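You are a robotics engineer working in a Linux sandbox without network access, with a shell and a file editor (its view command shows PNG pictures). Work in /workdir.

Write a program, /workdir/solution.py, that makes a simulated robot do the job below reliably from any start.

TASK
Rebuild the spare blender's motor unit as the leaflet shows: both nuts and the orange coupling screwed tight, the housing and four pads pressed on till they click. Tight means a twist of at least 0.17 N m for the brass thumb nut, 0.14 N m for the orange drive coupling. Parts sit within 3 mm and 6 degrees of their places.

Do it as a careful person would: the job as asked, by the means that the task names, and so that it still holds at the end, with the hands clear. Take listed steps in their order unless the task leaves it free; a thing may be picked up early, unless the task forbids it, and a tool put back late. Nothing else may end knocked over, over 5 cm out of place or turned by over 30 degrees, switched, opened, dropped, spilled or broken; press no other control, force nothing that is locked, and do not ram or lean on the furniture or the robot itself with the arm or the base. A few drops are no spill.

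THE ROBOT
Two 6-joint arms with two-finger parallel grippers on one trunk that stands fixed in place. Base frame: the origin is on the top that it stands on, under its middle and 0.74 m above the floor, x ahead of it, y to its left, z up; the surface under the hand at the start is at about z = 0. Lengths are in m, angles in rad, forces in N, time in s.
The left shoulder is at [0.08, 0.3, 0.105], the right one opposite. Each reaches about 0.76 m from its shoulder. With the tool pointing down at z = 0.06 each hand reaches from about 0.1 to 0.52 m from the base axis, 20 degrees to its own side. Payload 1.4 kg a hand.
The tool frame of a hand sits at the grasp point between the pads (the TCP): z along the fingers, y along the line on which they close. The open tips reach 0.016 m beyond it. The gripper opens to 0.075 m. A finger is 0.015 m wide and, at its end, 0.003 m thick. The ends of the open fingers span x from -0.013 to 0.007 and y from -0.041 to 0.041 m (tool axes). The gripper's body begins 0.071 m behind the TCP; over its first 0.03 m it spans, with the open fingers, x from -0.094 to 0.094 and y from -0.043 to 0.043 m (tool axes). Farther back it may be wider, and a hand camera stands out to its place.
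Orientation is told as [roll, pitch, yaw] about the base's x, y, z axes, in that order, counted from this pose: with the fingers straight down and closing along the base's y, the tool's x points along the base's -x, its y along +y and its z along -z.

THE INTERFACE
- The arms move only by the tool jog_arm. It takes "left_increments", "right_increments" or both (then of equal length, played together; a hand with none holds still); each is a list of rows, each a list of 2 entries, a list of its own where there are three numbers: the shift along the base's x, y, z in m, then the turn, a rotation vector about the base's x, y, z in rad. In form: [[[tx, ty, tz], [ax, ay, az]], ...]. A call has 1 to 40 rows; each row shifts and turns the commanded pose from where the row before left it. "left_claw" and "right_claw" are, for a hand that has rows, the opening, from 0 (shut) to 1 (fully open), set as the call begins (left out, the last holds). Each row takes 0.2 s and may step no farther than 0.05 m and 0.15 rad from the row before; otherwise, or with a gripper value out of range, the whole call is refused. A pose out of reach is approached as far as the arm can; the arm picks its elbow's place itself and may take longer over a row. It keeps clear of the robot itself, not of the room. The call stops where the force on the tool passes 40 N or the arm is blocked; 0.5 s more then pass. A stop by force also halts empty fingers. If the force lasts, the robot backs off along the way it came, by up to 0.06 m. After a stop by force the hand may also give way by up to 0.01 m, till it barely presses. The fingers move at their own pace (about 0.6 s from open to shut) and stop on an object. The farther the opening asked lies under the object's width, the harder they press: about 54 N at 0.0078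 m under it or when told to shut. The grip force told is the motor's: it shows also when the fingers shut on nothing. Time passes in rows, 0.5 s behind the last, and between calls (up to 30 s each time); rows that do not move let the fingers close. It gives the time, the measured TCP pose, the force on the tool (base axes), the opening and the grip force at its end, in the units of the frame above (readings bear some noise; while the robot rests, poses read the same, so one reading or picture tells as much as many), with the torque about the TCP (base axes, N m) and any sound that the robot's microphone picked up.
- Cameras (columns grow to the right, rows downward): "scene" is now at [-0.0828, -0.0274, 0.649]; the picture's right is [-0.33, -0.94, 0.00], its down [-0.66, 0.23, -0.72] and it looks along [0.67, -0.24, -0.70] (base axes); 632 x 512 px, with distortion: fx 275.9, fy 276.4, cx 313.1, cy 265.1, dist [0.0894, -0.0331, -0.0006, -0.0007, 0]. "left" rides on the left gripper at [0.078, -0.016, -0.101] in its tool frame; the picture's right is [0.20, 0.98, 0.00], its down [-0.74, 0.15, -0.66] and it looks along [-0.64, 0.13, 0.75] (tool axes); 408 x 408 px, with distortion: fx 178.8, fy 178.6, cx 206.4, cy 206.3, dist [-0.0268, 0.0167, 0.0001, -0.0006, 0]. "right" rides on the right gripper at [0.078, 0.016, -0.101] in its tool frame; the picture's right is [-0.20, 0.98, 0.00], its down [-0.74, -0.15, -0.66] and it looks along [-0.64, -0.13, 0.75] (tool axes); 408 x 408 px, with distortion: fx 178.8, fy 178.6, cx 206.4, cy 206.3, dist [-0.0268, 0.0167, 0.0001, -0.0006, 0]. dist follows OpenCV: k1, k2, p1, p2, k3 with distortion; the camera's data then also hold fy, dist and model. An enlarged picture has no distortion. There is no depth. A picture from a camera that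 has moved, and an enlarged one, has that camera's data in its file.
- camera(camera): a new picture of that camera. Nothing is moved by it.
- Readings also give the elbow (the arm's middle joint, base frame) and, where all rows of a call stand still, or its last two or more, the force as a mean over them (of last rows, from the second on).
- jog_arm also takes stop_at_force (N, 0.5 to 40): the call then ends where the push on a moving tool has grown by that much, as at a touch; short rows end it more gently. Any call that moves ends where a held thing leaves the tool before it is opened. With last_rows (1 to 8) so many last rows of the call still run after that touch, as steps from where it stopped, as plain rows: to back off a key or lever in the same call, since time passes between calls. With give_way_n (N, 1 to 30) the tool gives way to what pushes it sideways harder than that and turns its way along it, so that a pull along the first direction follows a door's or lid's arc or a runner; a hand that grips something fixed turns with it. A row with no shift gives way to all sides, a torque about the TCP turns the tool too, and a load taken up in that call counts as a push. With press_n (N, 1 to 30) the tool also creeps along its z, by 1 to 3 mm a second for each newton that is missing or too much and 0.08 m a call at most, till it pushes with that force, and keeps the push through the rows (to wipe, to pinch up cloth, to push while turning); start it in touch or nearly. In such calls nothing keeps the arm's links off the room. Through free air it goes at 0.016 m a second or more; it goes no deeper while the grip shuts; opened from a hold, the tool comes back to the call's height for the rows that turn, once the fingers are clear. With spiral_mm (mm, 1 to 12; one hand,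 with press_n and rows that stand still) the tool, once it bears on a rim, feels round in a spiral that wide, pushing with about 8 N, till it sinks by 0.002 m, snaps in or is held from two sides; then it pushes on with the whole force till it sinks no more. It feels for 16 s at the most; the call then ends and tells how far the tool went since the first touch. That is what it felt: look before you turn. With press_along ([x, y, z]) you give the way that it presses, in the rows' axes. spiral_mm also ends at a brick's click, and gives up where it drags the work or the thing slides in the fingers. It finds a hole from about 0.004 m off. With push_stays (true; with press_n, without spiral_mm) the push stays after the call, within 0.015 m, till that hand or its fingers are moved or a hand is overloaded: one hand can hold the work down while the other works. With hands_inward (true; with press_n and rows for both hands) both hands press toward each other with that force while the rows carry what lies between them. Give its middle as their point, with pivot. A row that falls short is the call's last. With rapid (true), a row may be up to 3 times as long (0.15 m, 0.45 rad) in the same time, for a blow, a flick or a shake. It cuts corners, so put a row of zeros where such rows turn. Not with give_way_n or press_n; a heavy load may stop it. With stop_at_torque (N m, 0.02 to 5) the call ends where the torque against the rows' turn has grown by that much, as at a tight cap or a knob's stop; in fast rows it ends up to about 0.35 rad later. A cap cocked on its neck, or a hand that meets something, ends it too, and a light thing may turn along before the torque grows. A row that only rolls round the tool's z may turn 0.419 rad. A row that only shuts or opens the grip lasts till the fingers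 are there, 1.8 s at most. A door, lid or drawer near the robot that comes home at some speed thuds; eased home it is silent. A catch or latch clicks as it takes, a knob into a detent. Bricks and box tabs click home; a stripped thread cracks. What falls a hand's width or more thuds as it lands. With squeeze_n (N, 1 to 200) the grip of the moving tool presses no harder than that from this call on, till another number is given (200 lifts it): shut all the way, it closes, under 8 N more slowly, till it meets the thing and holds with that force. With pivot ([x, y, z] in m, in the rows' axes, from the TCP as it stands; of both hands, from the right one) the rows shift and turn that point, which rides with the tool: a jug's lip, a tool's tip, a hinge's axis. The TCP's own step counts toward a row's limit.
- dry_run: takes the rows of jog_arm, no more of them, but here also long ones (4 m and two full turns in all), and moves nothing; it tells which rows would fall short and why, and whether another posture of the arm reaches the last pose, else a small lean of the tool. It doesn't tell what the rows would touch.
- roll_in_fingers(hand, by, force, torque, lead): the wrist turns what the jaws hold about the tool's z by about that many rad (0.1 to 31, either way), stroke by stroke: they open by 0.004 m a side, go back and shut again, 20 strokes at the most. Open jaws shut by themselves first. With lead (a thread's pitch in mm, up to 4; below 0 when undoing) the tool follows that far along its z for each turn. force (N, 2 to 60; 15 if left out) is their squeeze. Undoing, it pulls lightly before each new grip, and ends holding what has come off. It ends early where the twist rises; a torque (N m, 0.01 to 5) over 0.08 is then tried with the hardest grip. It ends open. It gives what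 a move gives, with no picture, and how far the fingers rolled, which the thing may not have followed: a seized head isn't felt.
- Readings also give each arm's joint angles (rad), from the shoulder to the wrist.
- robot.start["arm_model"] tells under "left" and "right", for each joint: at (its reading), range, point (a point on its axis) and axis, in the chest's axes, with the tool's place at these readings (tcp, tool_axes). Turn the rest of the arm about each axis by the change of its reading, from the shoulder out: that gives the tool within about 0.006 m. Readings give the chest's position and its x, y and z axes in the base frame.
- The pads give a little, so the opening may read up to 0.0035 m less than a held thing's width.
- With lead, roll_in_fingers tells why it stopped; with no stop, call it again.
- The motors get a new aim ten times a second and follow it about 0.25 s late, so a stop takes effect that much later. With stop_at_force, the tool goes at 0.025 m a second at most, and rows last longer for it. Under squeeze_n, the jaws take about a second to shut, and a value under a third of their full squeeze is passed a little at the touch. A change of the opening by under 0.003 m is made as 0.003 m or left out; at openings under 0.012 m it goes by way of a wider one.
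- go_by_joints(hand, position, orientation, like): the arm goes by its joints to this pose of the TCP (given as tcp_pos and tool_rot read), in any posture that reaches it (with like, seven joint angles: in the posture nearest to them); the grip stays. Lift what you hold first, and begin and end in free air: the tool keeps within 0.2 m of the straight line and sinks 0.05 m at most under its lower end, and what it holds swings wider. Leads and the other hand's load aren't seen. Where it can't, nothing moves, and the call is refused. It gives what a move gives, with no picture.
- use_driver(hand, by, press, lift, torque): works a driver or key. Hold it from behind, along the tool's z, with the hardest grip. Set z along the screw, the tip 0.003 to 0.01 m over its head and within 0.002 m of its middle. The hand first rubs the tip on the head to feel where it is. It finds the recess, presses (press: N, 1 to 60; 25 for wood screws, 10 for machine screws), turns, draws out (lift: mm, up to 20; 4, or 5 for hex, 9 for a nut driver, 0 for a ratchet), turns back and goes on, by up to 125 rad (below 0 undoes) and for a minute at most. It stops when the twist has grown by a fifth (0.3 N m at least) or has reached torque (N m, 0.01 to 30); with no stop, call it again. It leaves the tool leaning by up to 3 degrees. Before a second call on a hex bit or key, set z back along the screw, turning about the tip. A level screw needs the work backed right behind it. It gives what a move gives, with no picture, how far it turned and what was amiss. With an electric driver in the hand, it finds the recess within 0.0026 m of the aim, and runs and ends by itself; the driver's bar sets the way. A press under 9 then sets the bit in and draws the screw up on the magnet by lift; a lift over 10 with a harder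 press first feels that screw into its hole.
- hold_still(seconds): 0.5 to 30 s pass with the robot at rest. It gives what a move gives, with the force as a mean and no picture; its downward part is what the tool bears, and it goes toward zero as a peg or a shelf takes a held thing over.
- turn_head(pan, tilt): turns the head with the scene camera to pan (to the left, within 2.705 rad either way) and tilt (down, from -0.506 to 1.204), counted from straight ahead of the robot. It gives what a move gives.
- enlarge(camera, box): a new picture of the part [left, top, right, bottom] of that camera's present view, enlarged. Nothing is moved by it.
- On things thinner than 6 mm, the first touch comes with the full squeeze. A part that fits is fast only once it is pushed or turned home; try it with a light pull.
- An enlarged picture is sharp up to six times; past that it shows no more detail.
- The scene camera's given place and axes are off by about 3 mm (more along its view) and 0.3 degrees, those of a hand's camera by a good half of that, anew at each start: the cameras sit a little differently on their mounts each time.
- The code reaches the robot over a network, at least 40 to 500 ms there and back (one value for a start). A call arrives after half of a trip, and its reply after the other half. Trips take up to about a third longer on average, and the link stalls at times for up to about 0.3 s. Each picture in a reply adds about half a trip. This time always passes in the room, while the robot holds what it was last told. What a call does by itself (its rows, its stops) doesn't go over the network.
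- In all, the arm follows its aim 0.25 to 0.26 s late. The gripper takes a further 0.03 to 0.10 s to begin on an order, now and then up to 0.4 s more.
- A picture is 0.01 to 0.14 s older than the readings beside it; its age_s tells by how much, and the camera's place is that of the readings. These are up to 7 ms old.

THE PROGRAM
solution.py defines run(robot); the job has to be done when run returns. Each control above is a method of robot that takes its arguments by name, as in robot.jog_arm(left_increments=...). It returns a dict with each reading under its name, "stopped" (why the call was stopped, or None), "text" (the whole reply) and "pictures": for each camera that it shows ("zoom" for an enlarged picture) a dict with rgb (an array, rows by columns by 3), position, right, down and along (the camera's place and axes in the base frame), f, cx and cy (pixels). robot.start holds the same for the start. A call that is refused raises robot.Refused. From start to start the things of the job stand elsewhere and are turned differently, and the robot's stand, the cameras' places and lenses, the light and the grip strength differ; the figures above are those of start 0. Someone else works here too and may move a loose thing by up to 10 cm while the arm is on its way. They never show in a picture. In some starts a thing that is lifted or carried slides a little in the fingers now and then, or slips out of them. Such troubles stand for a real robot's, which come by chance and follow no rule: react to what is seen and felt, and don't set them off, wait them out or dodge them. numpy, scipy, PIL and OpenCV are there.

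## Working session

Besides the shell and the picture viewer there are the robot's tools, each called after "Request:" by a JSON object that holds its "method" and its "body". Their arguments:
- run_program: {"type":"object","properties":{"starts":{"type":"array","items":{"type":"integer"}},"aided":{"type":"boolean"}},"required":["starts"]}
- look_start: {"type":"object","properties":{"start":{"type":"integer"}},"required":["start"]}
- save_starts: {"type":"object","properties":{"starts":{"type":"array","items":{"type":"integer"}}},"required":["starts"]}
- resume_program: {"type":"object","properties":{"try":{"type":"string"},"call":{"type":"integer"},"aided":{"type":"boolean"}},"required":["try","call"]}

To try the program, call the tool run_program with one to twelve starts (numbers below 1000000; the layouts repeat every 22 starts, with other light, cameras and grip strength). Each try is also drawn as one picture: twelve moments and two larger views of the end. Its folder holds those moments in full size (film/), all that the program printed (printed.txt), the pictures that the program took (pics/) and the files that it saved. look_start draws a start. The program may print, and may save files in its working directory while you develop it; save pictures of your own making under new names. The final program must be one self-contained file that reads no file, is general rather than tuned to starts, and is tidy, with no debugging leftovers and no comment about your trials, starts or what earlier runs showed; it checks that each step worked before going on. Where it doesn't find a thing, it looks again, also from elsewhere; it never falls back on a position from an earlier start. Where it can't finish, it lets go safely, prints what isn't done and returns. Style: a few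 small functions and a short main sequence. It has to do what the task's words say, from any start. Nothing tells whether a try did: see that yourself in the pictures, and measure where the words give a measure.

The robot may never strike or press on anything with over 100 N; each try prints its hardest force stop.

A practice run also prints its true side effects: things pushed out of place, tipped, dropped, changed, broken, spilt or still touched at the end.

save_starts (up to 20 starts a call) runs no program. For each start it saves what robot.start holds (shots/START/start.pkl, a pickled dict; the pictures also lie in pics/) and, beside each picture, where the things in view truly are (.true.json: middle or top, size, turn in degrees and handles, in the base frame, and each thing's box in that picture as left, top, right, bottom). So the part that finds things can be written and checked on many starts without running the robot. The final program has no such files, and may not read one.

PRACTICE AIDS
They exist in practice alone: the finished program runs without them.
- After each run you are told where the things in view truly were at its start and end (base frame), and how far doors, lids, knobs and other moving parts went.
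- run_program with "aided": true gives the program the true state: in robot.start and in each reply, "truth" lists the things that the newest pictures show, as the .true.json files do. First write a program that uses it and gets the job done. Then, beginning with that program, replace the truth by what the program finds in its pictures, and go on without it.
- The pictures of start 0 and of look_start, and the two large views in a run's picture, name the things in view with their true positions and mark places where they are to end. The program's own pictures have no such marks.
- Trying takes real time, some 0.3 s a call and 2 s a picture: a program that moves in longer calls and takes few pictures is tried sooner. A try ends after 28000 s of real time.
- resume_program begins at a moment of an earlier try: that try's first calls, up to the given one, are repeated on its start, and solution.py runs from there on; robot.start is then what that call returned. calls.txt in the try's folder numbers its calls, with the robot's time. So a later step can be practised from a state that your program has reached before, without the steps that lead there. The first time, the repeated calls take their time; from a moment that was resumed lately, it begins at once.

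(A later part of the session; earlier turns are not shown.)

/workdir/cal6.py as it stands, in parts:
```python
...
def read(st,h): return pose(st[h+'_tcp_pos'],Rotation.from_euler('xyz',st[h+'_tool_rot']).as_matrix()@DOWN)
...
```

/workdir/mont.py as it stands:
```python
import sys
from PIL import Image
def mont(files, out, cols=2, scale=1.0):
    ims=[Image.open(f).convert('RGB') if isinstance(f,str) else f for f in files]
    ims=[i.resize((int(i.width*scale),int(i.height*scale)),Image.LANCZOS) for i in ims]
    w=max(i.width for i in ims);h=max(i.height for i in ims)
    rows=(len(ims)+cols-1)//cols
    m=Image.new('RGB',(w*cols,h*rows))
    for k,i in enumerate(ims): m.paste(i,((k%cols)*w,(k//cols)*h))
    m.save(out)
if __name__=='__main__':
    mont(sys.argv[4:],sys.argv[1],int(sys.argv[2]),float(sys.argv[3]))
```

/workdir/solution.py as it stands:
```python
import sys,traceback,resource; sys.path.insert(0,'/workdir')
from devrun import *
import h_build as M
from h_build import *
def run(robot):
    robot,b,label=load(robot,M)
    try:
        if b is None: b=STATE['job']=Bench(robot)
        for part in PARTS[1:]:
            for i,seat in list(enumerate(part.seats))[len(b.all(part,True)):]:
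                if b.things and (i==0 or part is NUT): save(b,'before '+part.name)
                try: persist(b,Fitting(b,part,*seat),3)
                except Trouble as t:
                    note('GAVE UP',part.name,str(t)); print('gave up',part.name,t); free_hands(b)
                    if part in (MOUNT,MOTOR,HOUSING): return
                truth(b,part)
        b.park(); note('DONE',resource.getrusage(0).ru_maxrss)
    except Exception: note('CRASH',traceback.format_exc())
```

Request:
{"method": "run_program", "body": {"starts": [0,1,2,3,6,7,11,21], "aided": true}}

```text
start 0: the program ran to its end; ended at 1358 s after 890 calls; force stops 0; side effects: none; picture: runs/021_start0/film.png
truly, at the start (base frame, m): blender chassis middle [0.353, -0.216, 0.044], turned -78.0 degrees; speed switch block middle [0.366, 0.033, 0.029], turned -88.0 degrees; yellow capacitor middle [0.368, 0.113, 0.029], turned -88.0 degrees; red rubber mount middle [0.281, 0.18, 0.013], turned -88.0 degrees; red rubber mount middle [0.283, 0.12, 0.013], turned -88.0 degrees; red rubber mount middle [0.285, 0.06, 0.013], turned -88.0 degrees; red rubber mount middle [0.287, 0.0, 0.013], turned -88.0 degrees; blender motor middle [0.47, 0.056, 0.072], turned -88.0 degrees; blue cooling fan middle [0.471, 0.196, 0.018], turned -88.0 degrees; cream seat ring middle [0.312, -0.442, 0.014], turned -92.0 degrees; green washer middle [0.393, -0.604, 0.018], turned -92.0 degrees; brass thumb nut middle [0.365, 0.223, 0.015], turned -88.0 degrees; brass thumb nut middle [0.367, 0.168, 0.015], turned -88.0 degrees; cream housing middle [0.442, -0.455, 0.067], turned -92.0 degrees; grey jug pad middle [0.253, -0.395, 0.016], turned -92.0 degrees; grey jug pad middle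 [0.252, -0.455, 0.016], turned -92.0 degrees
truly, at the end (base frame, m): blender chassis middle [0.352, -0.216, 0.044], turned -77.0 degrees; speed switch block middle [0.284, -0.232, 0.035], turned -77.0 degrees; yellow capacitor middle [0.403, -0.204, 0.035], turned -114.0 degrees; blender motor middle [0.351, -0.217, 0.082], turned -77.0 degrees; blue cooling fan middle [0.351, -0.217, 0.101], turned 154.0 degrees; cream seat ring middle [0.352, -0.216, 0.124], turned -45.0 degrees; green washer middle [0.399, -0.608, 0.019], turned -102.0 degrees; brass thumb nut middle [0.341, -0.266, 0.079], turned -176.0 degrees; brass thumb nut middle [0.363, -0.166, 0.079], turned 126.0 degrees; cream housing middle [0.352, -0.216, 0.073], turned -77.0 degrees; grey jug pad middle [0.253, -0.395, 0.016], turned -92.0 degrees; grey jug pad middle [0.252, -0.455, 0.016], turned -92.0 degrees; grey jug pad middle [0.25, -0.515, 0.016], turned -92.0 degrees; grey jug pad middle [0.248, -0.575, 0.016], turned -92.0 degrees; orange drive coupling middle [0.314, -0.563, 0.017], turned -92.0 degrees
gave up washer no washer is in sight
gave up coupling the housing is not where it was
gave up pad the right arm was stopped on its way
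gave up pad the right arm was stopped on its way
gave up pad no arm can bring the pad to its place
gave up pad no arm can bring the pad to its place

start 1: the program ran to its end; ended at 1645 s after 1017 calls; force stops 0; side effects: none; picture: runs/021_start1/film.png
truly, at the start (base frame, m): blender chassis middle [0.348, -0.219, 0.044], turned -97.0 degrees; speed switch block middle [0.36, 0.04, 0.029], turned -90.0 degrees; yellow capacitor middle [0.364, 0.12, 0.029], turned -90.0 degrees; red rubber mount middle [0.279, 0.189, 0.013], turned -90.0 degrees; red rubber mount middle [0.279, 0.129, 0.013], turned -90.0 degrees; red rubber mount middle [0.279, 0.069, 0.013], turned -90.0 degrees; red rubber mount middle [0.28, 0.009, 0.013], turned -90.0 degrees; blender motor middle [0.464, 0.06, 0.072], turned -90.0 degrees; blue cooling fan middle [0.469, 0.2, 0.018], turned -90.0 degrees; cream seat ring middle [0.319, -0.44, 0.014], turned -90.0 degrees; green washer middle [0.404, -0.599, 0.018], turned -90.0 degrees; brass thumb nut middle [0.363, 0.23, 0.015], turned -90.0 degrees; brass thumb nut middle [0.364, 0.175, 0.015], turned -90.0 degrees; cream housing middle [0.449, -0.449, 0.067], turned -90.0 degrees; grey jug pad middle [0.259, -0.395, 0.016], turned -90.0 degrees; grey jug pad middle [0.259, -0.455, 0.016], turned -90.0 degrees
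truly, at the end (base frame, m): blender chassis middle [0.351, -0.215, 0.044], turned -98.0 degrees; speed switch block middle [0.282, -0.205, 0.035], turned -99.0 degrees; yellow capacitor middle [0.404, -0.222, 0.035], turned -121.0 degrees; blender motor middle [0.351, -0.214, 0.082], turned -98.0 degrees; blue cooling fan middle [0.35, -0.214, 0.101], turned -144.0 degrees; cream seat ring middle [0.351, -0.215, 0.124], turned -45.0 degrees; green washer middle [0.381, -0.595, 0.01], turned -92.0 degrees; brass thumb nut middle [0.324, -0.257, 0.079], turned 150.0 degrees; brass thumb nut middle [0.379, -0.172, 0.079], turned 124.0 degrees; cream housing middle [0.351, -0.215, 0.073], turned -98.0 degrees; grey jug pad middle [0.255, -0.401, 0.016], turned -83.0 degrees; grey jug pad middle [0.256, -0.46, 0.016], turned -89.0 degrees; grey jug pad middle [0.256, -0.52, 0.016], turned -89.0 degrees; grey jug pad middle [0.257, -0.58, 0.016], turned -89.0 degrees; orange drive coupling middle [0.322, -0.564, 0.017], turned -89.0 degrees; small teal t-shirt middle [0.374, 0.35, 0.039], its own corners (two of the hem, then the upper outer ends) [[0.363, 0.414, 0.005], [0.372, 0.357, 0.005], [0.263, 0.313, 0.005], [0.444, 0.402, 0.005]], the middle of its top edge [0.347, 0.303, 0.012], 16% lying open
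gave up washer the washer does not go on
gave up coupling the coupling is not where it was
gave up pad the pad is not where it was
gave up pad the housing is not where it was
gave up pad the right arm was stopped on its way
gave up pad the right arm was stopped on its way

start 2: the program ran to its end; ended at 958 s after 543 calls; force stops 0; side effects: none; picture: runs/021_start2/film.png
truly, at the start (base frame, m): blender chassis middle [0.348, 0.065, 0.044], turned -75.0 degrees; speed switch block middle [0.345, 0.25, 0.029], turned -90.0 degrees; yellow capacitor middle [0.35, 0.33, 0.029], turned -90.0 degrees; red rubber mount middle [0.265, 0.4, 0.013], turned -90.0 degrees; red rubber mount middle [0.265, 0.34, 0.013], turned -90.0 degrees; red rubber mount middle [0.265, 0.28, 0.013], turned -90.0 degrees; red rubber mount middle [0.265, 0.22, 0.013], turned -90.0 degrees; blender motor middle [0.45, 0.27, 0.072], turned -90.0 degrees; blue cooling fan middle [0.455, 0.41, 0.018], turned -90.0 degrees; cream seat ring middle [0.306, -0.249, 0.014], turned -87.0 degrees; green washer middle [0.4, -0.404, 0.018], turned -87.0 degrees; brass thumb nut middle [0.35, 0.44, 0.015], turned -90.0 degrees; brass thumb nut middle [0.35, 0.385, 0.015], turned -90.0 degrees; cream housing middle [0.437, -0.251, 0.067], turned -87.0 degrees; grey jug pad middle [0.244, -0.208, 0.016], turned -87.0 degrees; grey jug pad middle [0.247, -0.268, 0.016], turned -87.0 degrees
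truly, at the end (base frame, m): blender chassis middle [0.347, 0.065, 0.044], turned -75.0 degrees; speed switch block middle [0.28, 0.047, 0.035], turned -75.0 degrees; yellow capacitor middle [0.398, 0.079, 0.035], turned -130.0 degrees; red rubber mount middle [0.314, 0.105, 0.063], turned -159.0 degrees; red rubber mount middle [0.338, 0.015, 0.063], turned -158.0 degrees; blender motor middle [0.348, 0.066, 0.082], turned -75.0 degrees; blue cooling fan middle [0.348, 0.067, 0.101], turned -133.0 degrees; cream seat ring middle [0.306, -0.249, 0.014], turned -87.0 degrees; green washer middle [0.4, -0.404, 0.018], turned -87.0 degrees; brass thumb nut middle [0.338, 0.015, 0.079], turned -178.0 degrees; brass thumb nut middle [0.357, 0.115, 0.079], turned 172.0 degrees; cream housing middle [0.437, -0.251, 0.067], turned -87.0 degrees; grey jug pad middle [0.244, -0.208, 0.016], turned -87.0 degrees; grey jug pad middle [0.247, -0.268, 0.016], turned -87.0 degrees; grey jug pad middle [0.251, -0.328, 0.016], turned -87.0 degrees; grey jug pad middle [0.254, -0.388, 0.016], turned -87.0 degrees
gave up housing the housing is not where it was

start 3: the program ran to its end; ended at 392 s after 249 calls; force stops 0; side effects: none; picture: runs/021_start3/film.png
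truly, at the start (base frame, m): blender chassis middle [0.369, -0.218, 0.044], turned -76.0 degrees; speed switch block middle [0.343, 0.037, 0.029], turned -88.0 degrees; yellow capacitor middle [0.345, 0.117, 0.029], turned -88.0 degrees; red rubber mount middle [0.258, 0.184, 0.013], turned -88.0 degrees; red rubber mount middle [0.26, 0.124, 0.013], turned -88.0 degrees; red rubber mount middle [0.262, 0.064, 0.013], turned -88.0 degrees; red rubber mount middle [0.264, 0.004, 0.013], turned -88.0 degrees; blender motor middle [0.447, 0.061, 0.072], turned -88.0 degrees; blue cooling fan middle [0.447, 0.201, 0.018], turned -88.0 degrees; cream seat ring middle [0.317, -0.463, 0.014], turned -97.0 degrees; brass thumb nut middle [0.341, 0.227, 0.015], turned -88.0 degrees; brass thumb nut middle [0.343, 0.172, 0.015], turned -88.0 degrees; cream housing middle [0.445, -0.49, 0.067], turned -97.0 degrees; grey jug pad middle [0.264, -0.41, 0.016], turned -97.0 degrees; grey jug pad middle [0.256, -0.47, 0.016], turned -97.0 degrees; grey jug pad middle [0.248, -0.529, 0.016], turned -97.0 degrees
truly, at the end (base frame, m): blender chassis middle [0.369, -0.218, 0.044], turned -76.0 degrees; speed switch block middle [0.302, -0.236, 0.035], turned -75.0 degrees; yellow capacitor middle [0.42, -0.205, 0.035], turned -107.0 degrees; red rubber mount middle [0.337, -0.18, 0.063], turned -135.0 degrees; red rubber mount middle [0.402, -0.257, 0.063], turned -150.0 degrees; red rubber mount middle [0.36, -0.268, 0.063], turned -154.0 degrees; red rubber mount middle [0.38, -0.168, 0.063], turned -126.0 degrees; blender motor middle [0.524, 0.11, 0.042], turned -62.0 degrees; blue cooling fan middle [0.447, 0.2, 0.018], turned -88.0 degrees; cream seat ring middle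 [0.317, -0.463, 0.014], turned -97.0 degrees; brass thumb nut middle [0.341, 0.226, 0.015], turned -88.0 degrees; brass thumb nut middle [0.343, 0.171, 0.015], turned -88.0 degrees; cream housing middle [0.445, -0.49, 0.067], turned -97.0 degrees; grey jug pad middle [0.264, -0.41, 0.016], turned -97.0 degrees; grey jug pad middle [0.256, -0.47, 0.016], turned -97.0 degrees; right parts board middle [0.374, -0.531, 0.011], turned -97.0 degrees
gave up motor no motor is in sight

start 6: the program ran to its end; ended at 1697 s after 847 calls; force stops 0; side effects: none; picture: runs/021_start6/film.png
truly, at the start (base frame, m): blender chassis middle [0.302, 0.103, 0.044], turned -101.0 degrees; speed switch block middle [0.292, 0.289, 0.029], turned -94.0 degrees; yellow capacitor middle [0.302, 0.368, 0.029], turned -94.0 degrees; red rubber mount middle [0.221, 0.444, 0.013], turned -94.0 degrees; red rubber mount middle [0.217, 0.384, 0.013], turned -94.0 degrees; red rubber mount middle [0.214, 0.324, 0.013], turned -94.0 degrees; red rubber mount middle [0.21, 0.264, 0.013], turned -94.0 degrees; blender motor middle [0.398, 0.302, 0.072], turned -94.0 degrees; blue cooling fan middle [0.412, 0.441, 0.018], turned -94.0 degrees; cream seat ring middle [0.28, -0.176, 0.014], turned -92.0 degrees; green washer middle [0.361, -0.339, 0.018], turned -92.0 degrees; brass thumb nut middle [0.309, 0.478, 0.015], turned -94.0 degrees; brass thumb nut middle [0.305, 0.423, 0.015], turned -94.0 degrees; cream housing middle [0.41, -0.19, 0.067], turned -92.0 degrees; grey jug pad middle [0.222, -0.13, 0.016], turned -92.0 degrees; grey jug pad middle [0.22, -0.19, 0.016], turned -92.0 degrees
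truly, at the end (base frame, m): blender chassis middle [0.299, 0.105, 0.044], turned -98.0 degrees; speed switch block middle [0.23, 0.115, 0.035], turned -98.0 degrees; blender motor middle [0.298, 0.106, 0.082], turned -98.0 degrees; cream seat ring middle [0.3, 0.105, 0.124], turned -47.0 degrees; green washer middle [0.362, -0.338, 0.018], turned -88.0 degrees; brass thumb nut middle [0.3, 0.384, 0.015], turned -89.0 degrees; cream housing middle [0.299, 0.105, 0.073], turned -98.0 degrees; grey jug pad middle [0.222, -0.13, 0.016], turned -92.0 degrees; grey jug pad middle [0.22, -0.19, 0.016], turned -92.0 degrees; grey jug pad middle [0.218, -0.25, 0.016], turned -92.0 degrees; grey jug pad middle [0.217, -0.31, 0.016], turned -92.0 degrees; orange drive coupling middle [0.282, -0.297, 0.017], turned -92.0 degrees
gave up nut the chassis is not where it was
gave up washer the washer is not where it was
gave up coupling the coupling is not where it was
gave up pad the chassis is not where it was
gave up pad the chassis is not where it was
gave up pad the chassis is not where it was
gave up pad the chassis is not where it was

start 7: the program ran to its end; ended at 2045 s after 1137 calls; force stops 1, the hardest at 40 N; side effects: none; picture: runs/021_start7/film.png
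truly, at the start (base frame, m): blender chassis middle [0.365, -0.214, 0.044], turned -102.0 degrees; speed switch block middle [0.366, 0.038, 0.029], turned -90.0 degrees; yellow capacitor middle [0.37, 0.118, 0.029], turned -90.0 degrees; red rubber mount middle [0.286, 0.188, 0.013], turned -90.0 degrees; red rubber mount middle [0.285, 0.128, 0.013], turned -90.0 degrees; red rubber mount middle [0.285, 0.068, 0.013], turned -90.0 degrees; red rubber mount middle [0.285, 0.008, 0.013], turned -90.0 degrees; blender motor middle [0.47, 0.058, 0.072], turned -90.0 degrees; blue cooling fan middle [0.476, 0.198, 0.018], turned -90.0 degrees; cream seat ring middle [0.317, -0.433, 0.014], turned -85.0 degrees; green washer middle [0.414, -0.586, 0.018], turned -85.0 degrees; brass thumb nut middle [0.371, 0.228, 0.015], turned -90.0 degrees; brass thumb nut middle [0.37, 0.173, 0.015], turned -90.0 degrees; cream housing middle [0.447, -0.433, 0.067], turned -85.0 degrees; grey jug pad middle [0.253, -0.393, 0.016], turned -85.0 degrees; grey jug pad middle [0.258, -0.453, 0.016], turned -85.0 degrees
truly, at the end (base frame, m): blender chassis middle [0.368, -0.211, 0.044], turned -100.0 degrees; speed switch block middle [0.299, -0.199, 0.035], turned -100.0 degrees; yellow capacitor middle [0.42, -0.22, 0.035], turned -119.0 degrees; blender motor middle [0.367, -0.21, 0.082], turned -100.0 degrees; blue cooling fan middle [0.367, -0.211, 0.101], turned 146.0 degrees; cream seat ring middle [0.368, -0.212, 0.124], turned -43.0 degrees; green washer middle [0.396, -0.576, 0.01], turned -86.0 degrees; brass thumb nut middle [0.338, -0.253, 0.079], turned -134.0 degrees; brass thumb nut middle [0.397, -0.17, 0.079], turned 115.0 degrees; cream housing middle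 [0.368, -0.211, 0.073], turned -100.0 degrees; grey jug pad middle [0.257, -0.402, 0.016], turned -98.0 degrees; grey jug pad middle [0.257, -0.457, 0.016], turned -85.0 degrees; grey jug pad middle [0.262, -0.517, 0.016], turned -85.0 degrees; grey jug pad middle [0.267, -0.577, 0.016], turned -85.0 degrees; orange drive coupling middle [0.367, -0.21, 0.145], turned -25.0 degrees
gave up washer the washer does not go on
gave up pad the chassis is not where it was
gave up pad the housing is not where it was
gave up pad the housing is not where it was
gave up pad the right arm was stopped on its way

start 11: the program ran to its end; ended at 1418 s after 872 calls; force stops 0; side effects: none; picture: runs/021_start11/film.png
truly, at the start (base frame, m): blender chassis middle [0.355, 0.068, 0.044], turned -88.0 degrees; speed switch block middle [0.345, 0.25, 0.029], turned -90.0 degrees; yellow capacitor middle [0.35, 0.33, 0.029], turned -90.0 degrees; red rubber mount middle [0.265, 0.4, 0.013], turned -90.0 degrees; red rubber mount middle [0.265, 0.34, 0.013], turned -90.0 degrees; red rubber mount middle [0.265, 0.28, 0.013], turned -90.0 degrees; red rubber mount middle [0.265, 0.22, 0.013], turned -90.0 degrees; blender motor middle [0.45, 0.27, 0.072], turned -90.0 degrees; blue cooling fan middle [0.455, 0.41, 0.018], turned -90.0 degrees; cream seat ring middle [0.311, -0.214, 0.014], turned -86.0 degrees; green washer middle [0.408, -0.367, 0.018], turned -86.0 degrees; brass thumb nut middle [0.35, 0.44, 0.015], turned -90.0 degrees; brass thumb nut middle [0.35, 0.385, 0.015], turned -90.0 degrees; cream housing middle [0.442, -0.214, 0.067], turned -86.0 degrees; grey jug pad middle [0.248, -0.174, 0.016], turned -86.0 degrees; grey jug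 pad middle [0.253, -0.233, 0.016], turned -86.0 degrees
truly, at the end (base frame, m): blender chassis middle [0.354, 0.07, 0.044], turned -87.0 degrees; speed switch block middle [0.284, 0.065, 0.035], turned -86.0 degrees; blender motor middle [0.355, 0.069, 0.082], turned -88.0 degrees; cream seat ring middle [0.355, 0.069, 0.124], turned -52.0 degrees; green washer middle [0.427, -0.372, 0.014], turned -80.0 degrees; cream housing middle [0.354, 0.07, 0.073], turned -87.0 degrees; grey jug pad middle [0.248, -0.174, 0.016], turned -86.0 degrees; grey jug pad middle [0.253, -0.234, 0.016], turned -86.0 degrees; grey jug pad middle [0.257, -0.294, 0.016], turned -86.0 degrees; grey jug pad middle [0.262, -0.354, 0.016], turned -86.0 degrees; orange drive coupling middle [0.326, -0.33, 0.017], turned -90.0 degrees
gave up washer the washer is not where it was
gave up coupling the chassis is not where it was
gave up pad the chassis is not where it was
gave up pad the chassis is not where it was
gave up pad the chassis is not where it was
gave up pad the chassis is not where it was

start 21: the program ran to its end; ended at 1611 s after 848 calls; force stops 0; side effects: none; picture: runs/021_start21/film.png
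truly, at the start (base frame, m): blender chassis middle [0.334, 0.078, 0.044], turned -112.0 degrees; speed switch block middle [0.301, 0.294, 0.029], turned -89.0 degrees; yellow capacitor middle [0.303, 0.374, 0.029], turned -89.0 degrees; red rubber mount middle [0.217, 0.442, 0.013], turned -89.0 degrees; red rubber mount middle [0.218, 0.382, 0.013], turned -89.0 degrees; red rubber mount middle [0.219, 0.322, 0.013], turned -89.0 degrees; red rubber mount middle [0.221, 0.262, 0.013], turned -89.0 degrees; blender motor middle [0.406, 0.316, 0.072], turned -88.0 degrees; blue cooling fan middle [0.407, 0.456, 0.018], turned -89.0 degrees; cream seat ring middle [0.278, -0.191, 0.014], turned -92.0 degrees; green washer middle [0.357, -0.354, 0.018], turned -92.0 degrees; brass thumb nut middle [0.301, 0.484, 0.015], turned -89.0 degrees; brass thumb nut middle [0.302, 0.429, 0.015], turned -89.0 degrees; cream housing middle [0.407, -0.207, 0.067], turned -92.0 degrees; grey jug pad middle [0.22, -0.144, 0.016], turned -92.0 degrees; grey jug pad middle [0.217, -0.204, 0.016], turned -92.0 degrees
truly, at the end (base frame, m): blender chassis middle [0.334, 0.078, 0.044], turned -112.0 degrees; speed switch block middle [0.268, 0.104, 0.035], turned -111.0 degrees; blender motor middle [0.333, 0.079, 0.082], turned -112.0 degrees; cream seat ring middle [0.334, 0.079, 0.124], turned -51.0 degrees; green washer middle [0.356, -0.355, 0.018], turned -89.0 degrees; cream housing middle [0.334, 0.078, 0.073], turned -111.0 degrees; grey jug pad middle [0.219, -0.144, 0.016], turned -92.0 degrees; grey jug pad middle [0.217, -0.204, 0.016], turned -92.0 degrees; grey jug pad middle [0.215, -0.264, 0.016], turned -92.0 degrees; grey jug pad middle [0.212, -0.324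, 0.016], turned -92.0 degrees; orange drive coupling middle [0.278, -0.312, 0.017], turned -92.0 degrees
gave up washer the washer is not where it was
gave up coupling the coupling is not where it was
gave up pad the pad is not where it was
gave up pad the pad is not where it was
gave up pad the pad is not where it was
gave up pad the chassis is not where it was
```

```bash
cd /workdir; for s in 0 1 2 3 6 7 11 21; do echo "== $s: $(grep CHECKPOINT runs/021_start$s/log.txt | awk '{printf "%s:%d@%s ",substr($4,1,4),$1,$6}')"; grep "TROUBLE\|heard\|  <" runs/021_start$s/log.txt | grep -v "torque\|spiral\|snap\|sank\|touch" | cut -c1-130 | head -6; done
```

```text
== 0: swit:77@54 moun:116@85 moto:264@199 nut:308@236 nut:531@343 fan:734@455 hous:809@499 ring:884@554 wash:914@580 coup:1079@679 pad:1176@742 
 473.7   < jog_arm stopped in row 39 (right hand): the held thing left the tool; the commanded pose is now the measured one
 496.1   < jog_arm stopped in row 40 (right hand): the held thing left the tool; the commanded pose is now the measured one
 515.7   < jog_arm stopped in row 20 (right hand): the held thing left the tool; the commanded pose is now the measured one
 531.0   < jog_arm right hand out of reach, approached as far as the arm can: row 29 (row 29: the arm can't take that pose from th
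 539.4 TROUBLE the right arm was stopped on its way
 822.0   < jog_arm stopped in row 5 (right hand): the held thing left the tool; the commanded pose is now the measured one
== 1: swit:73@50 moun:111@79 moto:279@209 nut:393@289 nut:651@400 fan:865@509 hous:943@553 ring:989@585 wash:1019@611 coup:1340@785 pad:1395@826 
 289.6 TROUBLE the motor is not where it was
 313.1 TROUBLE the motor is not where it was
 577.0   < jog_arm stopped in row 6 (right hand): the held thing left the tool; the commanded pose is now the measured one
 585.6   < jog_arm stopped in row 40 (right hand): the held thing left the tool; the commanded pose is now the measured one
 605.1   < jog_arm stopped in row 40 (right hand): the held thing left the tool; the commanded pose is now the measured one
 633.9   < jog_arm stopped in row 5 (right hand): the held thing left the tool; the commanded pose is now the measured one
== 2: swit:92@52 moun:135@81 moto:282@185 nut:341@226 nut:678@399 fan:830@471 hous:873@499 
 524.7   < jog_arm stopped in row 6 (left hand): the held thing left the tool; the commanded pose is now the measured one
 595.9 TROUBLE the nut does not come tight
 883.9 TROUBLE the housing is not where it was
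 909.5 TROUBLE the housing is not where it was
 957.2 TROUBLE the housing is not where it was
== 3: swit:83@52 moun:130@84 moto:324@204 
 345.3   < jog_arm stopped in row 5 (right hand): the held thing left the tool; the commanded pose is now the measured one
 347.4 TROUBLE the motor slipped out of the fingers
 353.8 TROUBLE no motor is in sight
 391.4 TROUBLE no motor is in sight
== 6: swit:104@55 moun:147@82 moto:340@188 nut:396@226 nut:697@352 fan:745@375 hous:795@405 ring:917@470 wash:970@500 coup:1355@671 pad:1440@717 
 576.4   < jog_arm stopped in row 8 (left hand): the held thing left the tool; the commanded pose is now the measured one
 585.0   < jog_arm stopped in row 28 (left hand): the held thing left the tool; the commanded pose is now the measured one
 603.0   < jog_arm stopped in row 28 (left hand): the held thing left the tool; the commanded pose is now the measured one
 620.0   < jog_arm stopped in row 28 (left hand): the held thing left the tool; the commanded pose is now the measured one
 637.4   < jog_arm stopped in row 28 (left hand): the held thing left the tool; the commanded pose is now the measured one
 656.3   < jog_arm stopped in row 29 (left hand): the held thing left the tool; the commanded pose is now the measured one
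== 7: swit:89@53 moun:157@96 moto:302@200 nut:382@255 nut:608@352 fan:801@435 hous:887@479 ring:994@550 wash:1030@576 coup:1485@795 pad:1612@863 
  94.8 TROUBLE the switch is not where it was
 308.0 TROUBLE the motor is not where it was
 591.4   < jog_arm stopped in row 7 (right hand): the held thing left the tool; the commanded pose is now the measured one
 891.5 TROUBLE the housing is not where it was
 912.1 TROUBLE the housing is not where it was
1160.8 TROUBLE the washer does not go on
== 11: swit:88@55 moun:123@85 moto:331@215 nut:375@254 nut:557@358 fan:704@433 hous:741@461 ring:829@513 wash:878@546 coup:1115@676 pad:1172@718 
 278.8 TROUBLE the mount is not where it was
 500.5   < jog_arm stopped in row 6 (left hand): the held thing left the tool; the commanded pose is now the measured one
 507.1   < jog_arm stopped in row 35 (left hand): the held thing left the tool; the commanded pose is now the measured one
 524.0   < jog_arm stopped in row 27 (left hand): the held thing left the tool; the commanded pose is now the measured one
 539.8   < jog_arm stopped in row 26 (left hand): the held thing left the tool; the commanded pose is now the measured one
 802.2   < jog_arm right hand out of reach, approached as far as the arm can: row 1 (row 1: the arm can't take that pose from this
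== 21: swit:96@52 moun:136@79 moto:319@187 nut:362@219 nut:573@317 fan:739@401 hous:782@428 ring:868@472 wash:939@516 coup:1152@619 pad:1238@665 
 514.6   < jog_arm stopped in row 29 (left hand): the held thing left the tool; the commanded pose is now the measured one
 523.1   < jog_arm stopped in row 7 (left hand): the held thing left the tool; the commanded pose is now the measured one
 531.2   < jog_arm stopped in row 24 (left hand): the held thing left the tool; the commanded pose is now the measured one
 557.6   < jog_arm stopped in row 8 (left hand): the held thing left the tool; the commanded pose is now the measured one
 878.9 TROUBLE the ring is not where it was
 944.8 TROUBLE the washer is not where it was
```

```bash
cd /workdir; cat > lg.sh <<'EOF'
#!/bin/bash
# lg.sh run from to [grep -v pattern]
awk -v a=$2 -v b=$3 '$1>=a && $1<=b' runs/$1/log.txt | grep -v "${4:-line_up\|TRUE chassis}" | sed -e 's/; the commanded pose is now the measured one//' -e 's/  */ /g' -e 's/< jog_arm //' | cut -c1-${5:-150}
EOF
chmod +x lg.sh; ./lg.sh 021_start0 308 545
```

```text
 308.9 CHECKPOINT before nut call 236
 308.9 plan nut right 1.014
 308.9 relay [160. 0. 0.] 0.01186 0.4025
 316.3 travel right -0.25 0 [ -0. 1.3 6.1 -4.9 -19.2 0.9]
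 321.5 travel left -0 0 [ 4.5 1.3 5.9 -6.8 -25.6 -0.3]
 321.5 look #72 nut 0.75 d [ 2.2 -0.3 -0.7 1.2 8.2 0. ] at [368.9 164.6 7.3]
 329.0 look #73 nut 0.66 d [1.3 1.5 0.1 0.5 3.8 0. ] at [370.5 166. 8.1]
 330.4 at grip [-1. -0.7 0. -0.7 1.1 -0.1]
 332.2 gripped 0.0206 20.9 [-0.8 0.8 -1.5 1.1 5.4 -0.4]
 337.3 travel left -0.07 0 [ 3.8 -1.7 12.3 -32. -5.5 -2.2]
 340.3 set down [ -0.7 1.7 1. 9.7 13.4 -831.4] [0.5, -1.1, 8.1]
 351.4 travel left -0 0 [ 4.8 -3.6 0. -8.5 1.8 6.3]
 359.1 travel right -0 0 [ 3.3 1.4 4.5 16. -7.9 2.5]
 359.1 look #74 nut 0.70 d [ 1.5 -0.5 2.9 -0.9 2. 0. ] at [161. 1.7 2.9]
 363.0 look #75 nut 0.63 d [ 2.4 0.4 -0.3 -0.8 1.4 0. ] at [163.2 1.4 -0.3]
 364.4 at grip [-0.3 -0.4 0.9 1.9 -0.5 1.4]
 366.1 gripped 0.0206 26.1 [-1.4 -1.1 -1.7 -6.1 10.6 10.2]
 371.2 travel right -0.07 0 [ 1.6 2.2 8.9 4.5 -23.3 8.2]
 371.2 look #76 chassis 0.80 d [-3.3 -0.2 -2.9 6. 21.5 -0.9] at [ 356.5 -218. -3.3]
 371.2 held #77 nut 0.70 d [ 0.4 -0.3 0.2 -6.5 3.7 -0.3] at [ 376.6 -166.9 113.4]
 375.4 look #78 chassis 0.85 d [ 0.2 0.1 0.3 2. -1.7 2.6] at [ 362.1 -219.3 -0.4]
 375.4 held #79 nut 0.70 d [ 0. -0. -0.1 -0.1 1.6 -0. ] at [ 372.9 -170.1 92.6]
 378.8 lowered nut to 0.0088 at [1.1 0.4 9.4] [3.3, 1.8, 0.5]
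 379.8 lowered nut to 0.003 at [ 1.4 -0.1 5.5] [5.2, 3.1, 2.1]
 379.8 look #80 chassis 0.85 d [ 0.1 0.2 -0.3 -0.3 -0.4 -1.8] at [ 361.9 -219.5 -0.5]
 379.8 held #81 nut 0.73 d [ 0.2 0.3 -0.4 3.3 1.2 0. ] at [ 374.5 -169.3 77.2]
 379.8 SEEN nut [ 1.5 -0.1 5.4] [ 7.6 -4. 2. ]
 382.9 strokes right [ 3. 0. -0.6 2.4]
 390.3 travel right -0.07 0.001743 [ 1.2 -1.3 11.7 20.8 2.5 -10. ]
 390.3 look #82 chassis 0.72 d [ 1.6 0.8 0.9 -11.4 -4.7 5.4] at [ 363.3 -218.8 0.5]
 395.6 stroke 0 [-1.1 -0.9 -2.7] [0.03, 0.03, 0.1] 0.022
 395.6 TRUE nut [[0.365, -0.167], [0.077, 0.091], 7.0, 0]
 401.0 stroke 1 [-1.3 -0.9 -1.8] [-0.06, -0.06, 0.07] 0.022
 406.6 stroke 2 [-1.3 -0.8 -2.9] [0.15, -0.11, 0.08] 0.021
 412.6 stroke 3 [-1.3 -1. -2.2] [0.05, -0.14, 0.09] 0.0213
 418.2 stroke 4 [-0.5 -1.3 -2. ] [-0.06, -0.06, 0.07] 0.022
 424.2 stroke 5 [-1. -1.3 -1.8] [0.0, 0.13, 0.07] 0.022
 424.2 TRUE nut [[0.365, -0.167], [0.075, 0.089], -122.0, 0]
 430.8 stroke 6 [-1.9 -0.5 -2.1] [0.09, 0.01, 0.09] 0.021
 436.0 stroke 7 [-1. -1. -1.1] [0.14, -0.11, 0.12] 0.0213
 441.6 stroke 8 [-1.6 -0.7 -1.5] [0.03, 0.1, 0.08] 0.022
 448.0 stroke 9 [-0.7 -1.5 -1.2] [-0.05, 0.1, 0.05] 0.022
 454.0 stroke 10 [-0.9 -1.4 -1.1] [0.0, 0.19, 0.05] 0.021
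 454.0 TRUE nut [[0.365, -0.167], [0.073, 0.087], 124.0, 0]
 461.1 stroke 11 [-1.4 -0.9 -1.4] [0.0, -0.09, 0.09] 0.0213
 467.1 stroke 12 [ 0.9 -2.2 -1.4] [0.0, 0.07, 0.09] 0.0213
 469.5 stopped in row 3 (right hand): the torque grew by the amount asked
 470.7 stroke 13 [ 4.7 -8.3 -0. ] [-0.03, -0.01, -0.1] 0.022
 473.7 stopped in row 39 (right hand): the held thing left the tool
 486.0 tighten [ 16.5 3.4 -1.6 87.1 -42.3 -2207.3] [0.04, -0.04, 0.01] 0
 491.7 stroke 14 [-3.3 -0.4 -2.1] [-0.04, 0.12, 0.38] 0.021
 496.1 stopped in row 40 (right hand): the held thing left the tool
 505.4 tighten [ 15.3 3.5 -1.7 71.1 -28. -2268.4] [0.02, -0.05, 0.01] 0
 511.0 stroke 15 [-3.8 -0.4 -2.2] [0.04, -0.09, 0.32] 0.021
 511.0 TRUE nut [[0.363, -0.166], [0.072, 0.086], 127.0, 0]
 515.7 stopped in row 20 (right hand): the held thing left the tool
 520.5 tighten [ -7.6 -16. 5.9 -78.7 -22.6 -1095.6] [0.02, 0.1, 0.08] 0
 522.0 stopped in row 3 (right hand): the torque grew by the amount asked
 523.3 stroke 16 [-1. -1.5 -1.8] [-0.11, -0.01, -0.23] 0.022
 526.2 stopped in row 3 (right hand): the torque grew by the amount asked
 527.4 tighten [-1.7 0.1 -1.6 -4.6 7.1 19.6] [0.25, -0.3, 0.05] 0.0213
 529.4 CHECK #83 nut 0.71 d [ -3.5 0.1 0.4 -13.2 7.3 -0. ] at [ 369.4 -166. 72.5]
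 529.4 TRUE nut [[0.363, -0.166], [0.072, 0.086], 126.0, 0]
 531.0 CHECKPOINT before nut call 343
 531.0 plan nut right 1.105
 531.0 relay [160. 0. 0.] 0.1066 0.4023
 531.0 right hand out of reach, approached as far as the arm can: row 29 (row 29: the arm can't take that pose from this posture; short by 0.018 m and
 539.4 travel right -0.25 0 [ -70.8 0.3 21.7 -144.2 -111.7 22.7]
 539.4 TROUBLE the right arm was stopped on its way
 541.0 travel left -0 0 [ 1.3 -1.3 2.1 -5.2 -6.1 1.9]
 543.3 travel right -0 0 [ -5.1 -1. 2.5 5.2 -12.9 -7.1]
 543.3 unit #84 chassis 0.74 d [-9.8 -2.5 -0.1 -0.7 -0.5 8. ] at [ 351.9 -218.4 -0.1]
 543.3 survey 19
 543.3 plan nut right 1.106
 543.3 relay [160. 0. 0.] 0.1066 0.3973
```

```bash
cd /workdir; awk '{t=$2+0} 1' runs/021_start0/calls.txt | sed -n 315,345p | cut -c1-200; ./lg.sh 021_start2 480 680 "line_up\|TRUE chassis\|look\|held #\|travel"
```

```text
315 472.7 s jog_arm
316 473.7 s jog_arm
317 486.0 s jog_arm
318 488.0 s jog_arm
319 491.7 s jog_arm
320 492.7 s jog_arm
321 495.1 s jog_arm
322 496.1 s jog_arm
323 505.4 s jog_arm
324 507.4 s jog_arm
325 511.0 s jog_arm
326 511.1 s camera
327 511.3 s camera
328 512.3 s jog_arm
329 514.7 s jog_arm
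330 515.7 s jog_arm
331 520.5 s jog_arm
332 522.0 s jog_arm
333 523.3 s jog_arm
334 524.1 s jog_arm
335 525.2 s jog_arm
336 526.2 s jog_arm
337 527.4 s jog_arm
338 528.2 s jog_arm
339 529.4 s jog_arm
340 529.5 s enlarge
341 529.7 s camera
342 529.9 s camera
343 531.0 s hold_still
344 539.4 s jog_arm
345 541.0 s jog_arm
 481.9 stroke 17 [-0.3 -1.3 -1.9] [0.02, -0.01, 0.08] 0.0218
 486.6 stroke 18 [-0.1 -1.3 -3.3] [0.04, -0.13, 0.1] 0.0211
 491.3 stroke 19 [ 0.3 -1.8 -1.9] [-0.03, 0.1, 0.11] 0.0218
 495.8 stroke 20 [-0.1 -1.4 -2.6] [0.08, -0.02, 0.15] 0.0218
 495.8 TRUE nut [[0.357, 0.115], [0.072, 0.086], -153.0, 0]
 501.3 stroke 21 [ 4.9 -4.1 -1.4] [0.08, 0.09, 0.11] 0.0211
 506.0 stroke 22 [ 4.7 -4.1 -1.8] [0.1, 0.06, 0.09] 0.0215
 511.1 stroke 23 [ 0.7 -1.9 -1.7] [-0.03, 0.0, 0.25] 0.0218
 522.8 tighten [ 1.1 -0.1 -2.5 -8.1 -23.8 -1888.4] [0.31, 0.03, 0.07] 0.0203
 524.7 stopped in row 6 (left hand): the held thing left the tool
 527.0 stroke 24 [10.6 -5.8 -2.1] [0.09, 0.05, 0.11] 0.0172
 539.2 tighten [ 6.1 -3.5 -0.1 12.6 -41.6 -1857.2] [0.36, -0.04, 0.45] 0.0199
 543.9 stroke 25 [-0. -1.9 -0.9] [0.1, -0.04, 0.02] 0.0211
 543.9 TRUE nut [[0.357, 0.115], [0.072, 0.086], 173.0, 0]
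 549.4 stroke 26 [ 0.2 -1.1 -0.4] [0.07, -0.07, 0.03] 0.0211
 554.1 stroke 27 [-0. -1.6 -0.8] [0.08, -0.01, 0.04] 0.0211
 558.4 stroke 28 [ 0.2 -1. -0.5] [0.14, 0.03, 0.0] 0.0211
 563.1 stroke 29 [ 0.1 -1.5 -1.1] [0.15, 0.05, 0.03] 0.0211
 567.8 stroke 30 [ 0.2 -1.1 -1. ] [0.08, -0.08, 0.07] 0.0211
 567.8 TRUE nut [[0.357, 0.115], [0.072, 0.086], 173.0, 0]
 572.9 stroke 31 [-0.2 -1.6 -0.9] [0.16, 0.01, 0.04] 0.0207
 577.5 stroke 32 [-0.5 -1.5 -0.2] [0.09, 0.0, 0.06] 0.0211
 582.2 stroke 33 [-0.4 -1.1 -1.2] [0.15, -0.03, 0.05] 0.0211
 587.0 stroke 34 [-0.1 -1.3 -0.6] [0.12, -0.09, 0.04] 0.0211
 591.6 stroke 35 [ 0.4 -0.1 -0.7] [0.08, -0.07, 0.02] 0.0211
 591.6 TRUE nut [[0.357, 0.115], [0.072, 0.086], 173.0, 0]
 595.9 TROUBLE the nut does not come tight
 604.7 unit #81 chassis 0.72 d [-2.6 2. -3.2 1. 0.2 -4.4] at [340.3 69.5 -3.6]
 604.7 survey 19
 604.7 strokes left [ 1.9 0. -0.5 1.4]
 628.8 stroke 0 [ 0.3 0.6 -2.2] [0.06, -0.05, 0.04] 0.0211
 628.8 TRUE nut [[0.357, 0.115], [0.072, 0.086], 173.0, 0]
 634.4 stroke 1 [-8.2 4.7 -1.5] [-0.03, 0.07, 0.1] 0.0207
 639.9 stroke 2 [ 1.1 -0.1 -2.6] [0.03, -0.03, 0.03] 0.0207
 645.0 stroke 3 [ 1.2 -0.1 -1.8] [0.07, -0.01, 0.03] 0.0207
 649.7 stroke 4 [ 1. -0.4 -2.6] [0.02, -0.05, 0.05] 0.0211
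 654.5 stroke 5 [ 1.2 -0.1 -2. ] [-0.04, 0.06, 0.0] 0.0211
 654.5 TRUE nut [[0.356, 0.115], [0.072, 0.086], 172.0, 0]
 660.1 stroke 6 [ 1. -0.1 -1.6] [-0.02, -0.05, 0.12] 0.0207
 662.0 stopped in row 6 (left hand): the torque grew by the amount asked
 664.7 stroke 7 [-16.1 -1.1 1.6] [0.03, 0.05, -0.07] 0.0175
 669.0 stopped in row 11 (left hand): the torque grew by the amount asked
 673.1 tighten [ 1.5 4.4 -3.5 25.1 10.2 -449.7] [-0.11, -0.15, 0.19] 0.0203
 675.8 CHECK #83 nut 0.67 d [ 0.4 2.3 1.1 -12.2 16.4 0. ] at [348.9 117.1 73.3]
 675.8 TRUE nut [[0.357, 0.115], [0.072, 0.086], 172.0, 0]
 678.3 CHECKPOINT before nut call 399
 678.3 plan nut left 0.8032
 678.3 relay [160. -20. 0.] 0.23 0.4578
```

```bash
cd /workdir; grep -l roll_in runs/*/solution.py; grep -h "roll_in" runs/01[3-8]*/solution.py runs/01[3-8]*/log.txt runs/00*/log.txt 2>/dev/null| cut -c1-330 | head -12; for s in 1 6 7 11 21; do echo "== $s"; grep "stroke\|tighten\|CHECK #.* nut\|stopped in row.*torque" runs/021_start$s/log.txt | awk '$1<810' | awk '{ if ($2=="strokes") printf "\n%s|",$0; else if ($2=="stroke") printf "%s ",$3; else if ($2=="tighten") printf "T(%s) ",$NF; else if ($2=="CHECK") printf "CHECK "; else printf "<%s> ",$7}' | sed 's/  */ /g'; echo; done
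```

```text
runs/007_start11/solution.py
runs/007_start2/solution.py
runs/007_start6/solution.py
== 1

 465.7 strokes right [ 3.3 0. -0.9 2.4]|0 1 2 3 4 5 6 7 8 <10> 9 T(0.0204) 10 T(0) <4> 11 T(0) 12 T(0) 13 T(0) <4> 14 <13> T(0.0203) CHECK 
 737.7 strokes right [ 1.6 0.3 -0.9 1.9]|0 1 2 3 4 5 6 7 8 9 10 
== 6

 458.2 strokes left [ 2.4 0. -0.9 1.5]|0 1 2 3 4 5 6 7 8 9 10 11 12 13 14 15 T(0.0205) 16 T(0) 17 T(0) 18 T(0) 19 T(0) 20 T(0) 21 T(0) <4> 22 <3> T(0.0211) CHECK CHECK 
== 7

 475.1 strokes right [ 3.3 0. -0.9 2.4]|0 1 <10> 2 T(0.0206) 3 4 5 6 7 8 9 10 T(0) <5> 11 <5> T(0.0206) CHECK 
 696.2 strokes right [ 1.8 0.3 -0.9 2.1]|0 1 2 3 4 5 6 7 8 9 10 11 <7> 12 <4> T(0.0203) CHECK 
== 11

 413.4 strokes left [ 2.2 0. -0.8 1.4]|0 1 2 3 4 5 6 7 8 9 10 11 12 13 14 15 16 17 T(0) 18 T(0) 19 T(0) <4> 20 <3> T(0.0214) CHECK 
 599.9 strokes left [ 2.8 0. -2.8 -0. ]|0 1 2 3 4 5 6 7 8 9 10 11 T(0.0203) <9> 12 <9> T(0.0202) CHECK 
== 21

 399.5 strokes left [ 2.6 0. -1.1 1.5]|0 1 2 3 4 5 6 7 <8> 8 T(0.0205) 9 10 <8> 11 T(0.0205) 12 T(0) 13 T(0) 14 15 16 17 <9> T(0.02) CHECK 
 644.0 strokes left [ 2.3 0. -2.8 -0.5]|0 1 2 3 4 5 6 7 8 9 10 11 12 13 14 15 <3> 16 <5> T(0.0215) CHECK 
```

```bash
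cd /workdir; grep -n -B2 -A3 "roll_in" runs/007_start2/solution.py | cut -c1-260; grep -n -i "roll" runs/007_start2/log.txt runs/007_start2/printed.txt | cut -c1-400 | head; ./lg.sh 021_start7 475 512 "line_up\|TRUE chassis\|look\|held #\|travel";  ./lg.sh 021_start1 790 812 "line_up\|TRUE chassis\|look\|held #\|travel"; ./lg.sh 021_start6 660 750
```

```text
27-            log.append((name,np.array(e)*1000,rd['time_s']))
28-      t=rd['time_s']; r=a.call('go_by_joints',hand=a.side,position=rd[a.side+'_tcp_pos'],orientation=rd[a.side+'_tool_rot']); print(r['time_s']-t)
29:      t=rd['time_s']; r=a.call('roll_in_fingers',hand=a.side,by=3.0,force=15); print(r['time_s']-t,r['text'][:600])
30-    finally: pickle.dump(log,open('log.pkl','wb'))
 475.1 strokes right [ 3.3 0. -0.9 2.4]
 489.3 stroke 0 [ 1.1 -1.4 -1.1] [-0.15, 0.09, 0.11] 0.022
 489.3 TRUE nut [[0.396, -0.174], [0.077, 0.091], -10.0, 0]
 496.8 stroke 1 [ 0.3 -0.6 -2.6] [-0.03, -0.05, 0.05] 0.0217
 499.5 stopped in row 10 (right hand): the torque grew by the amount asked
 503.9 stroke 2 [ 0.1 -0.3 -2.8] [0.08, -0.07, -0.01] 0.0209
 790.4 stroke 7 [-0.6 6.2 1.4] [0.07, -0.13, 0.08] 0.0208
 796.2 stroke 8 [-1.2 6.5 1.7] [0.02, 0.0, 0.11] 0.0211
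 802.6 stroke 9 [0.7 4.4 1.2] [0.09, 0.01, 0.08] 0.0208
 808.1 stroke 10 [-1.7 6.1 1.8] [0.01, 0.01, 0.12] 0.0211
 808.1 TRUE nut [[0.322, -0.262], [0.073, 0.087], -145.0, 0]
 808.1 TRUE nut [[0.373, -0.174], [0.072, 0.086], 127.0, 0]
 663.0 tighten [ 9.9 1.2 0.8 26.2 -32.7 -1559.9] [0.02, 0.03, 0.07] 0
 668.3 stroke 21 [-2.3 -2.6 -2.1] [0.1, -0.05, 0.41] 0.0215
 673.2 stopped in row 29 (left hand): the held thing left the tool
 680.5 tighten [ 11.4 1.5 0.2 24.3 -40.9 -1569.3] [0.0, -0.02, 0.0] 0
 682.3 stopped in row 4 (left hand): the torque grew by the amount asked
 684.1 stroke 22 [-4.9 1.7 -1.7] [0.14, 0.07, -0.03] 0.0208
 688.2 stopped in row 3 (left hand): the torque grew by the amount asked
 689.7 tighten [-6.1 1.8 -2.2 5.3 20.8 5.6] [-0.02, -0.37, 0.14] 0.0211
 692.6 CHECK #83 nut 0.18 d [ 1.2 3.8 0.1 -4.5 4.4 -0. ] at [321.3 151.7 72. ]
 692.6 look #84 chassis 0.64 d [-5.5 1.1 -1. 1.1 1.5 28.9] at [285. 107.4 -1.3]
 692.6 CHECK #85 nut 0.66 d [-0.3 1. 0.4 -5.8 1.8 0. ] at [313.1 150.7 71.9]
 692.6 TRUE nut [[0.327, 0.147], [0.072, 0.086], 161.0, 0]
 697.2 CHECKPOINT before nut call 352
 697.2 plan nut left 0.6189
 697.2 relay [140. -40. 0.] 0.2506 0.3737
 711.4 travel left -0.07 0 [ 1.7 -1. 7.6 -0.2 0.5 0.7]
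 711.4 look #86 nut 0.00 d [ 2.7 -23.1 11.4 0. 0.1 0. ] at [314.6 448.2 19.4]
 711.4 TROUBLE the nut is not where it was
 711.4 left hand out of reach, approached as far as the arm can: row 24 (row 24: the arm can't take that pose from this posture; short by 0.017 m and 
 718.4 travel left -0.25 0 [ -63.6 12. 8. 100.4 -108.3 16.4]
 718.4 TROUBLE the left arm was stopped on its way
 721.0 travel left -0 0 [ -3.5 -1.5 2.1 13.2 -13.8 8.1]
 722.5 travel right -0 0 [ 0.3 -0.2 -0.8 -9.5 5.7 2.2]
 722.5 unit #87 chassis 0.72 d [ 13.8 -10. 1.4 -1. -1. -9.1] at [298.8 97.4 0.6]
 722.5 survey 19
 742.2 travel left -0 0 [ 3.4 -0.5 5.6 -20.8 -20.9 17.3]
 742.2 look #88 chassis 0.37 d [ -10.2 12. -11.4 10. -127.4 14.2] at [288.9 109.5 -11.4]
 742.2 TROUBLE the chassis is not where it was
 742.2 GAVE UP nut the chassis is not where it was
 742.2 TRUE nut [[0.327, 0.147], [0.072, 0.086], 161.0, 0]
 745.5 CHECKPOINT before fan call 375
 745.5 plan fan left 0.3577grep: runs/007_start2/log.txt: No such file or directory
```

```bash
cd /workdir; cat > fails.py <<'EOF'
import sys,glob,re
from mont import mont
run=sys.argv[1]; pat=sys.argv[2]; fs=[]
for d in sorted(glob.glob(f'runs/{run}_start*'),key=lambda d:int(d.split('start')[1])):
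    L=open(d+'/log.txt').read().split('\n')
    for a,b in zip(L,L[1:]):
        m=re.search(r'#(\d+)',a)
        if 'TROUBLE' in b and m and re.search(pat,a):
            fs.append(f'{d}/v/{int(m[1]):03d}.jpg'); print(d[9:],re.sub(' +',' ',a)[:120])
mont(fs[:int(sys.argv[3]) if len(sys.argv)>3 else 12],'/tmp/a.png',4)
EOF
python3 fails.py 021 'look #\d+ (motor|switch|mount|ring|nut)|look #1[01]\d housing|look #9\d housing'
```

```text
start1  289.6 look #64 motor 0.40 d [ 3.4 -0.7 -1.2 10.4 -11.5 -2.3] at [470.5 62.5 6.8]
start1  313.1 look #66 motor 0.34 d [ 4. 4.5 1.1 3.8 -18.1 -55.6] at [466.8 62. 9.1]
start2  883.9 look #103 housing 0.44 d [ 2.3 3. -1.6 9.3 13. 3. ] at [ 428. -239.7 6.4]
start2  909.5 look #105 housing 0.45 d [ 0.5 2.5 -0.5 20. 18.2 16.8] at [ 426.2 -240.2 7.5]
start2  957.2 look #111 housing 0.43 d [-1.3 -0.6 -0.1 7.3 20.1 4. ] at [ 424.4 -243.4 7.9]
start6  711.4 look #86 nut 0.00 d [ 2.7 -23.1 11.4 0. 0.1 0. ] at [314.6 448.2 19.4]
start7  94.8 look #14 switch 0.14 d [-30.2 0.8 -22.8 -0.3 -0.5 46.9] at [341.7 37.8 -14.8]
start7  308.0 look #61 motor 0.45 d [ 8.1 3.8 2.8 -6.8 -9.4 -8.9] at [478.2 60.2 10.8]
start7  891.5 look #111 housing 0.33 d [ 5.9 4.6 3.7 24.5 10.2 -4.1] at [ 452.2 -425.5 11.7]
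start7  912.1 look #113 housing 0.38 d [ 0.6 7.9 11.6 33.1 -2.7 43.6] at [ 446.9 -422.2 19.6]
start11  278.8 look #51 mount 0.07 d [-0.2 -1.9 0.1 -0.1 -0.2 -0. ] at [248.8 381.9 8.1]
start21  878.9 look #112 ring 0.13 d [ 4.1 4.5 21.8 0.4 0.2 -0. ] at [ 286.9 -184.6 29.8]
```

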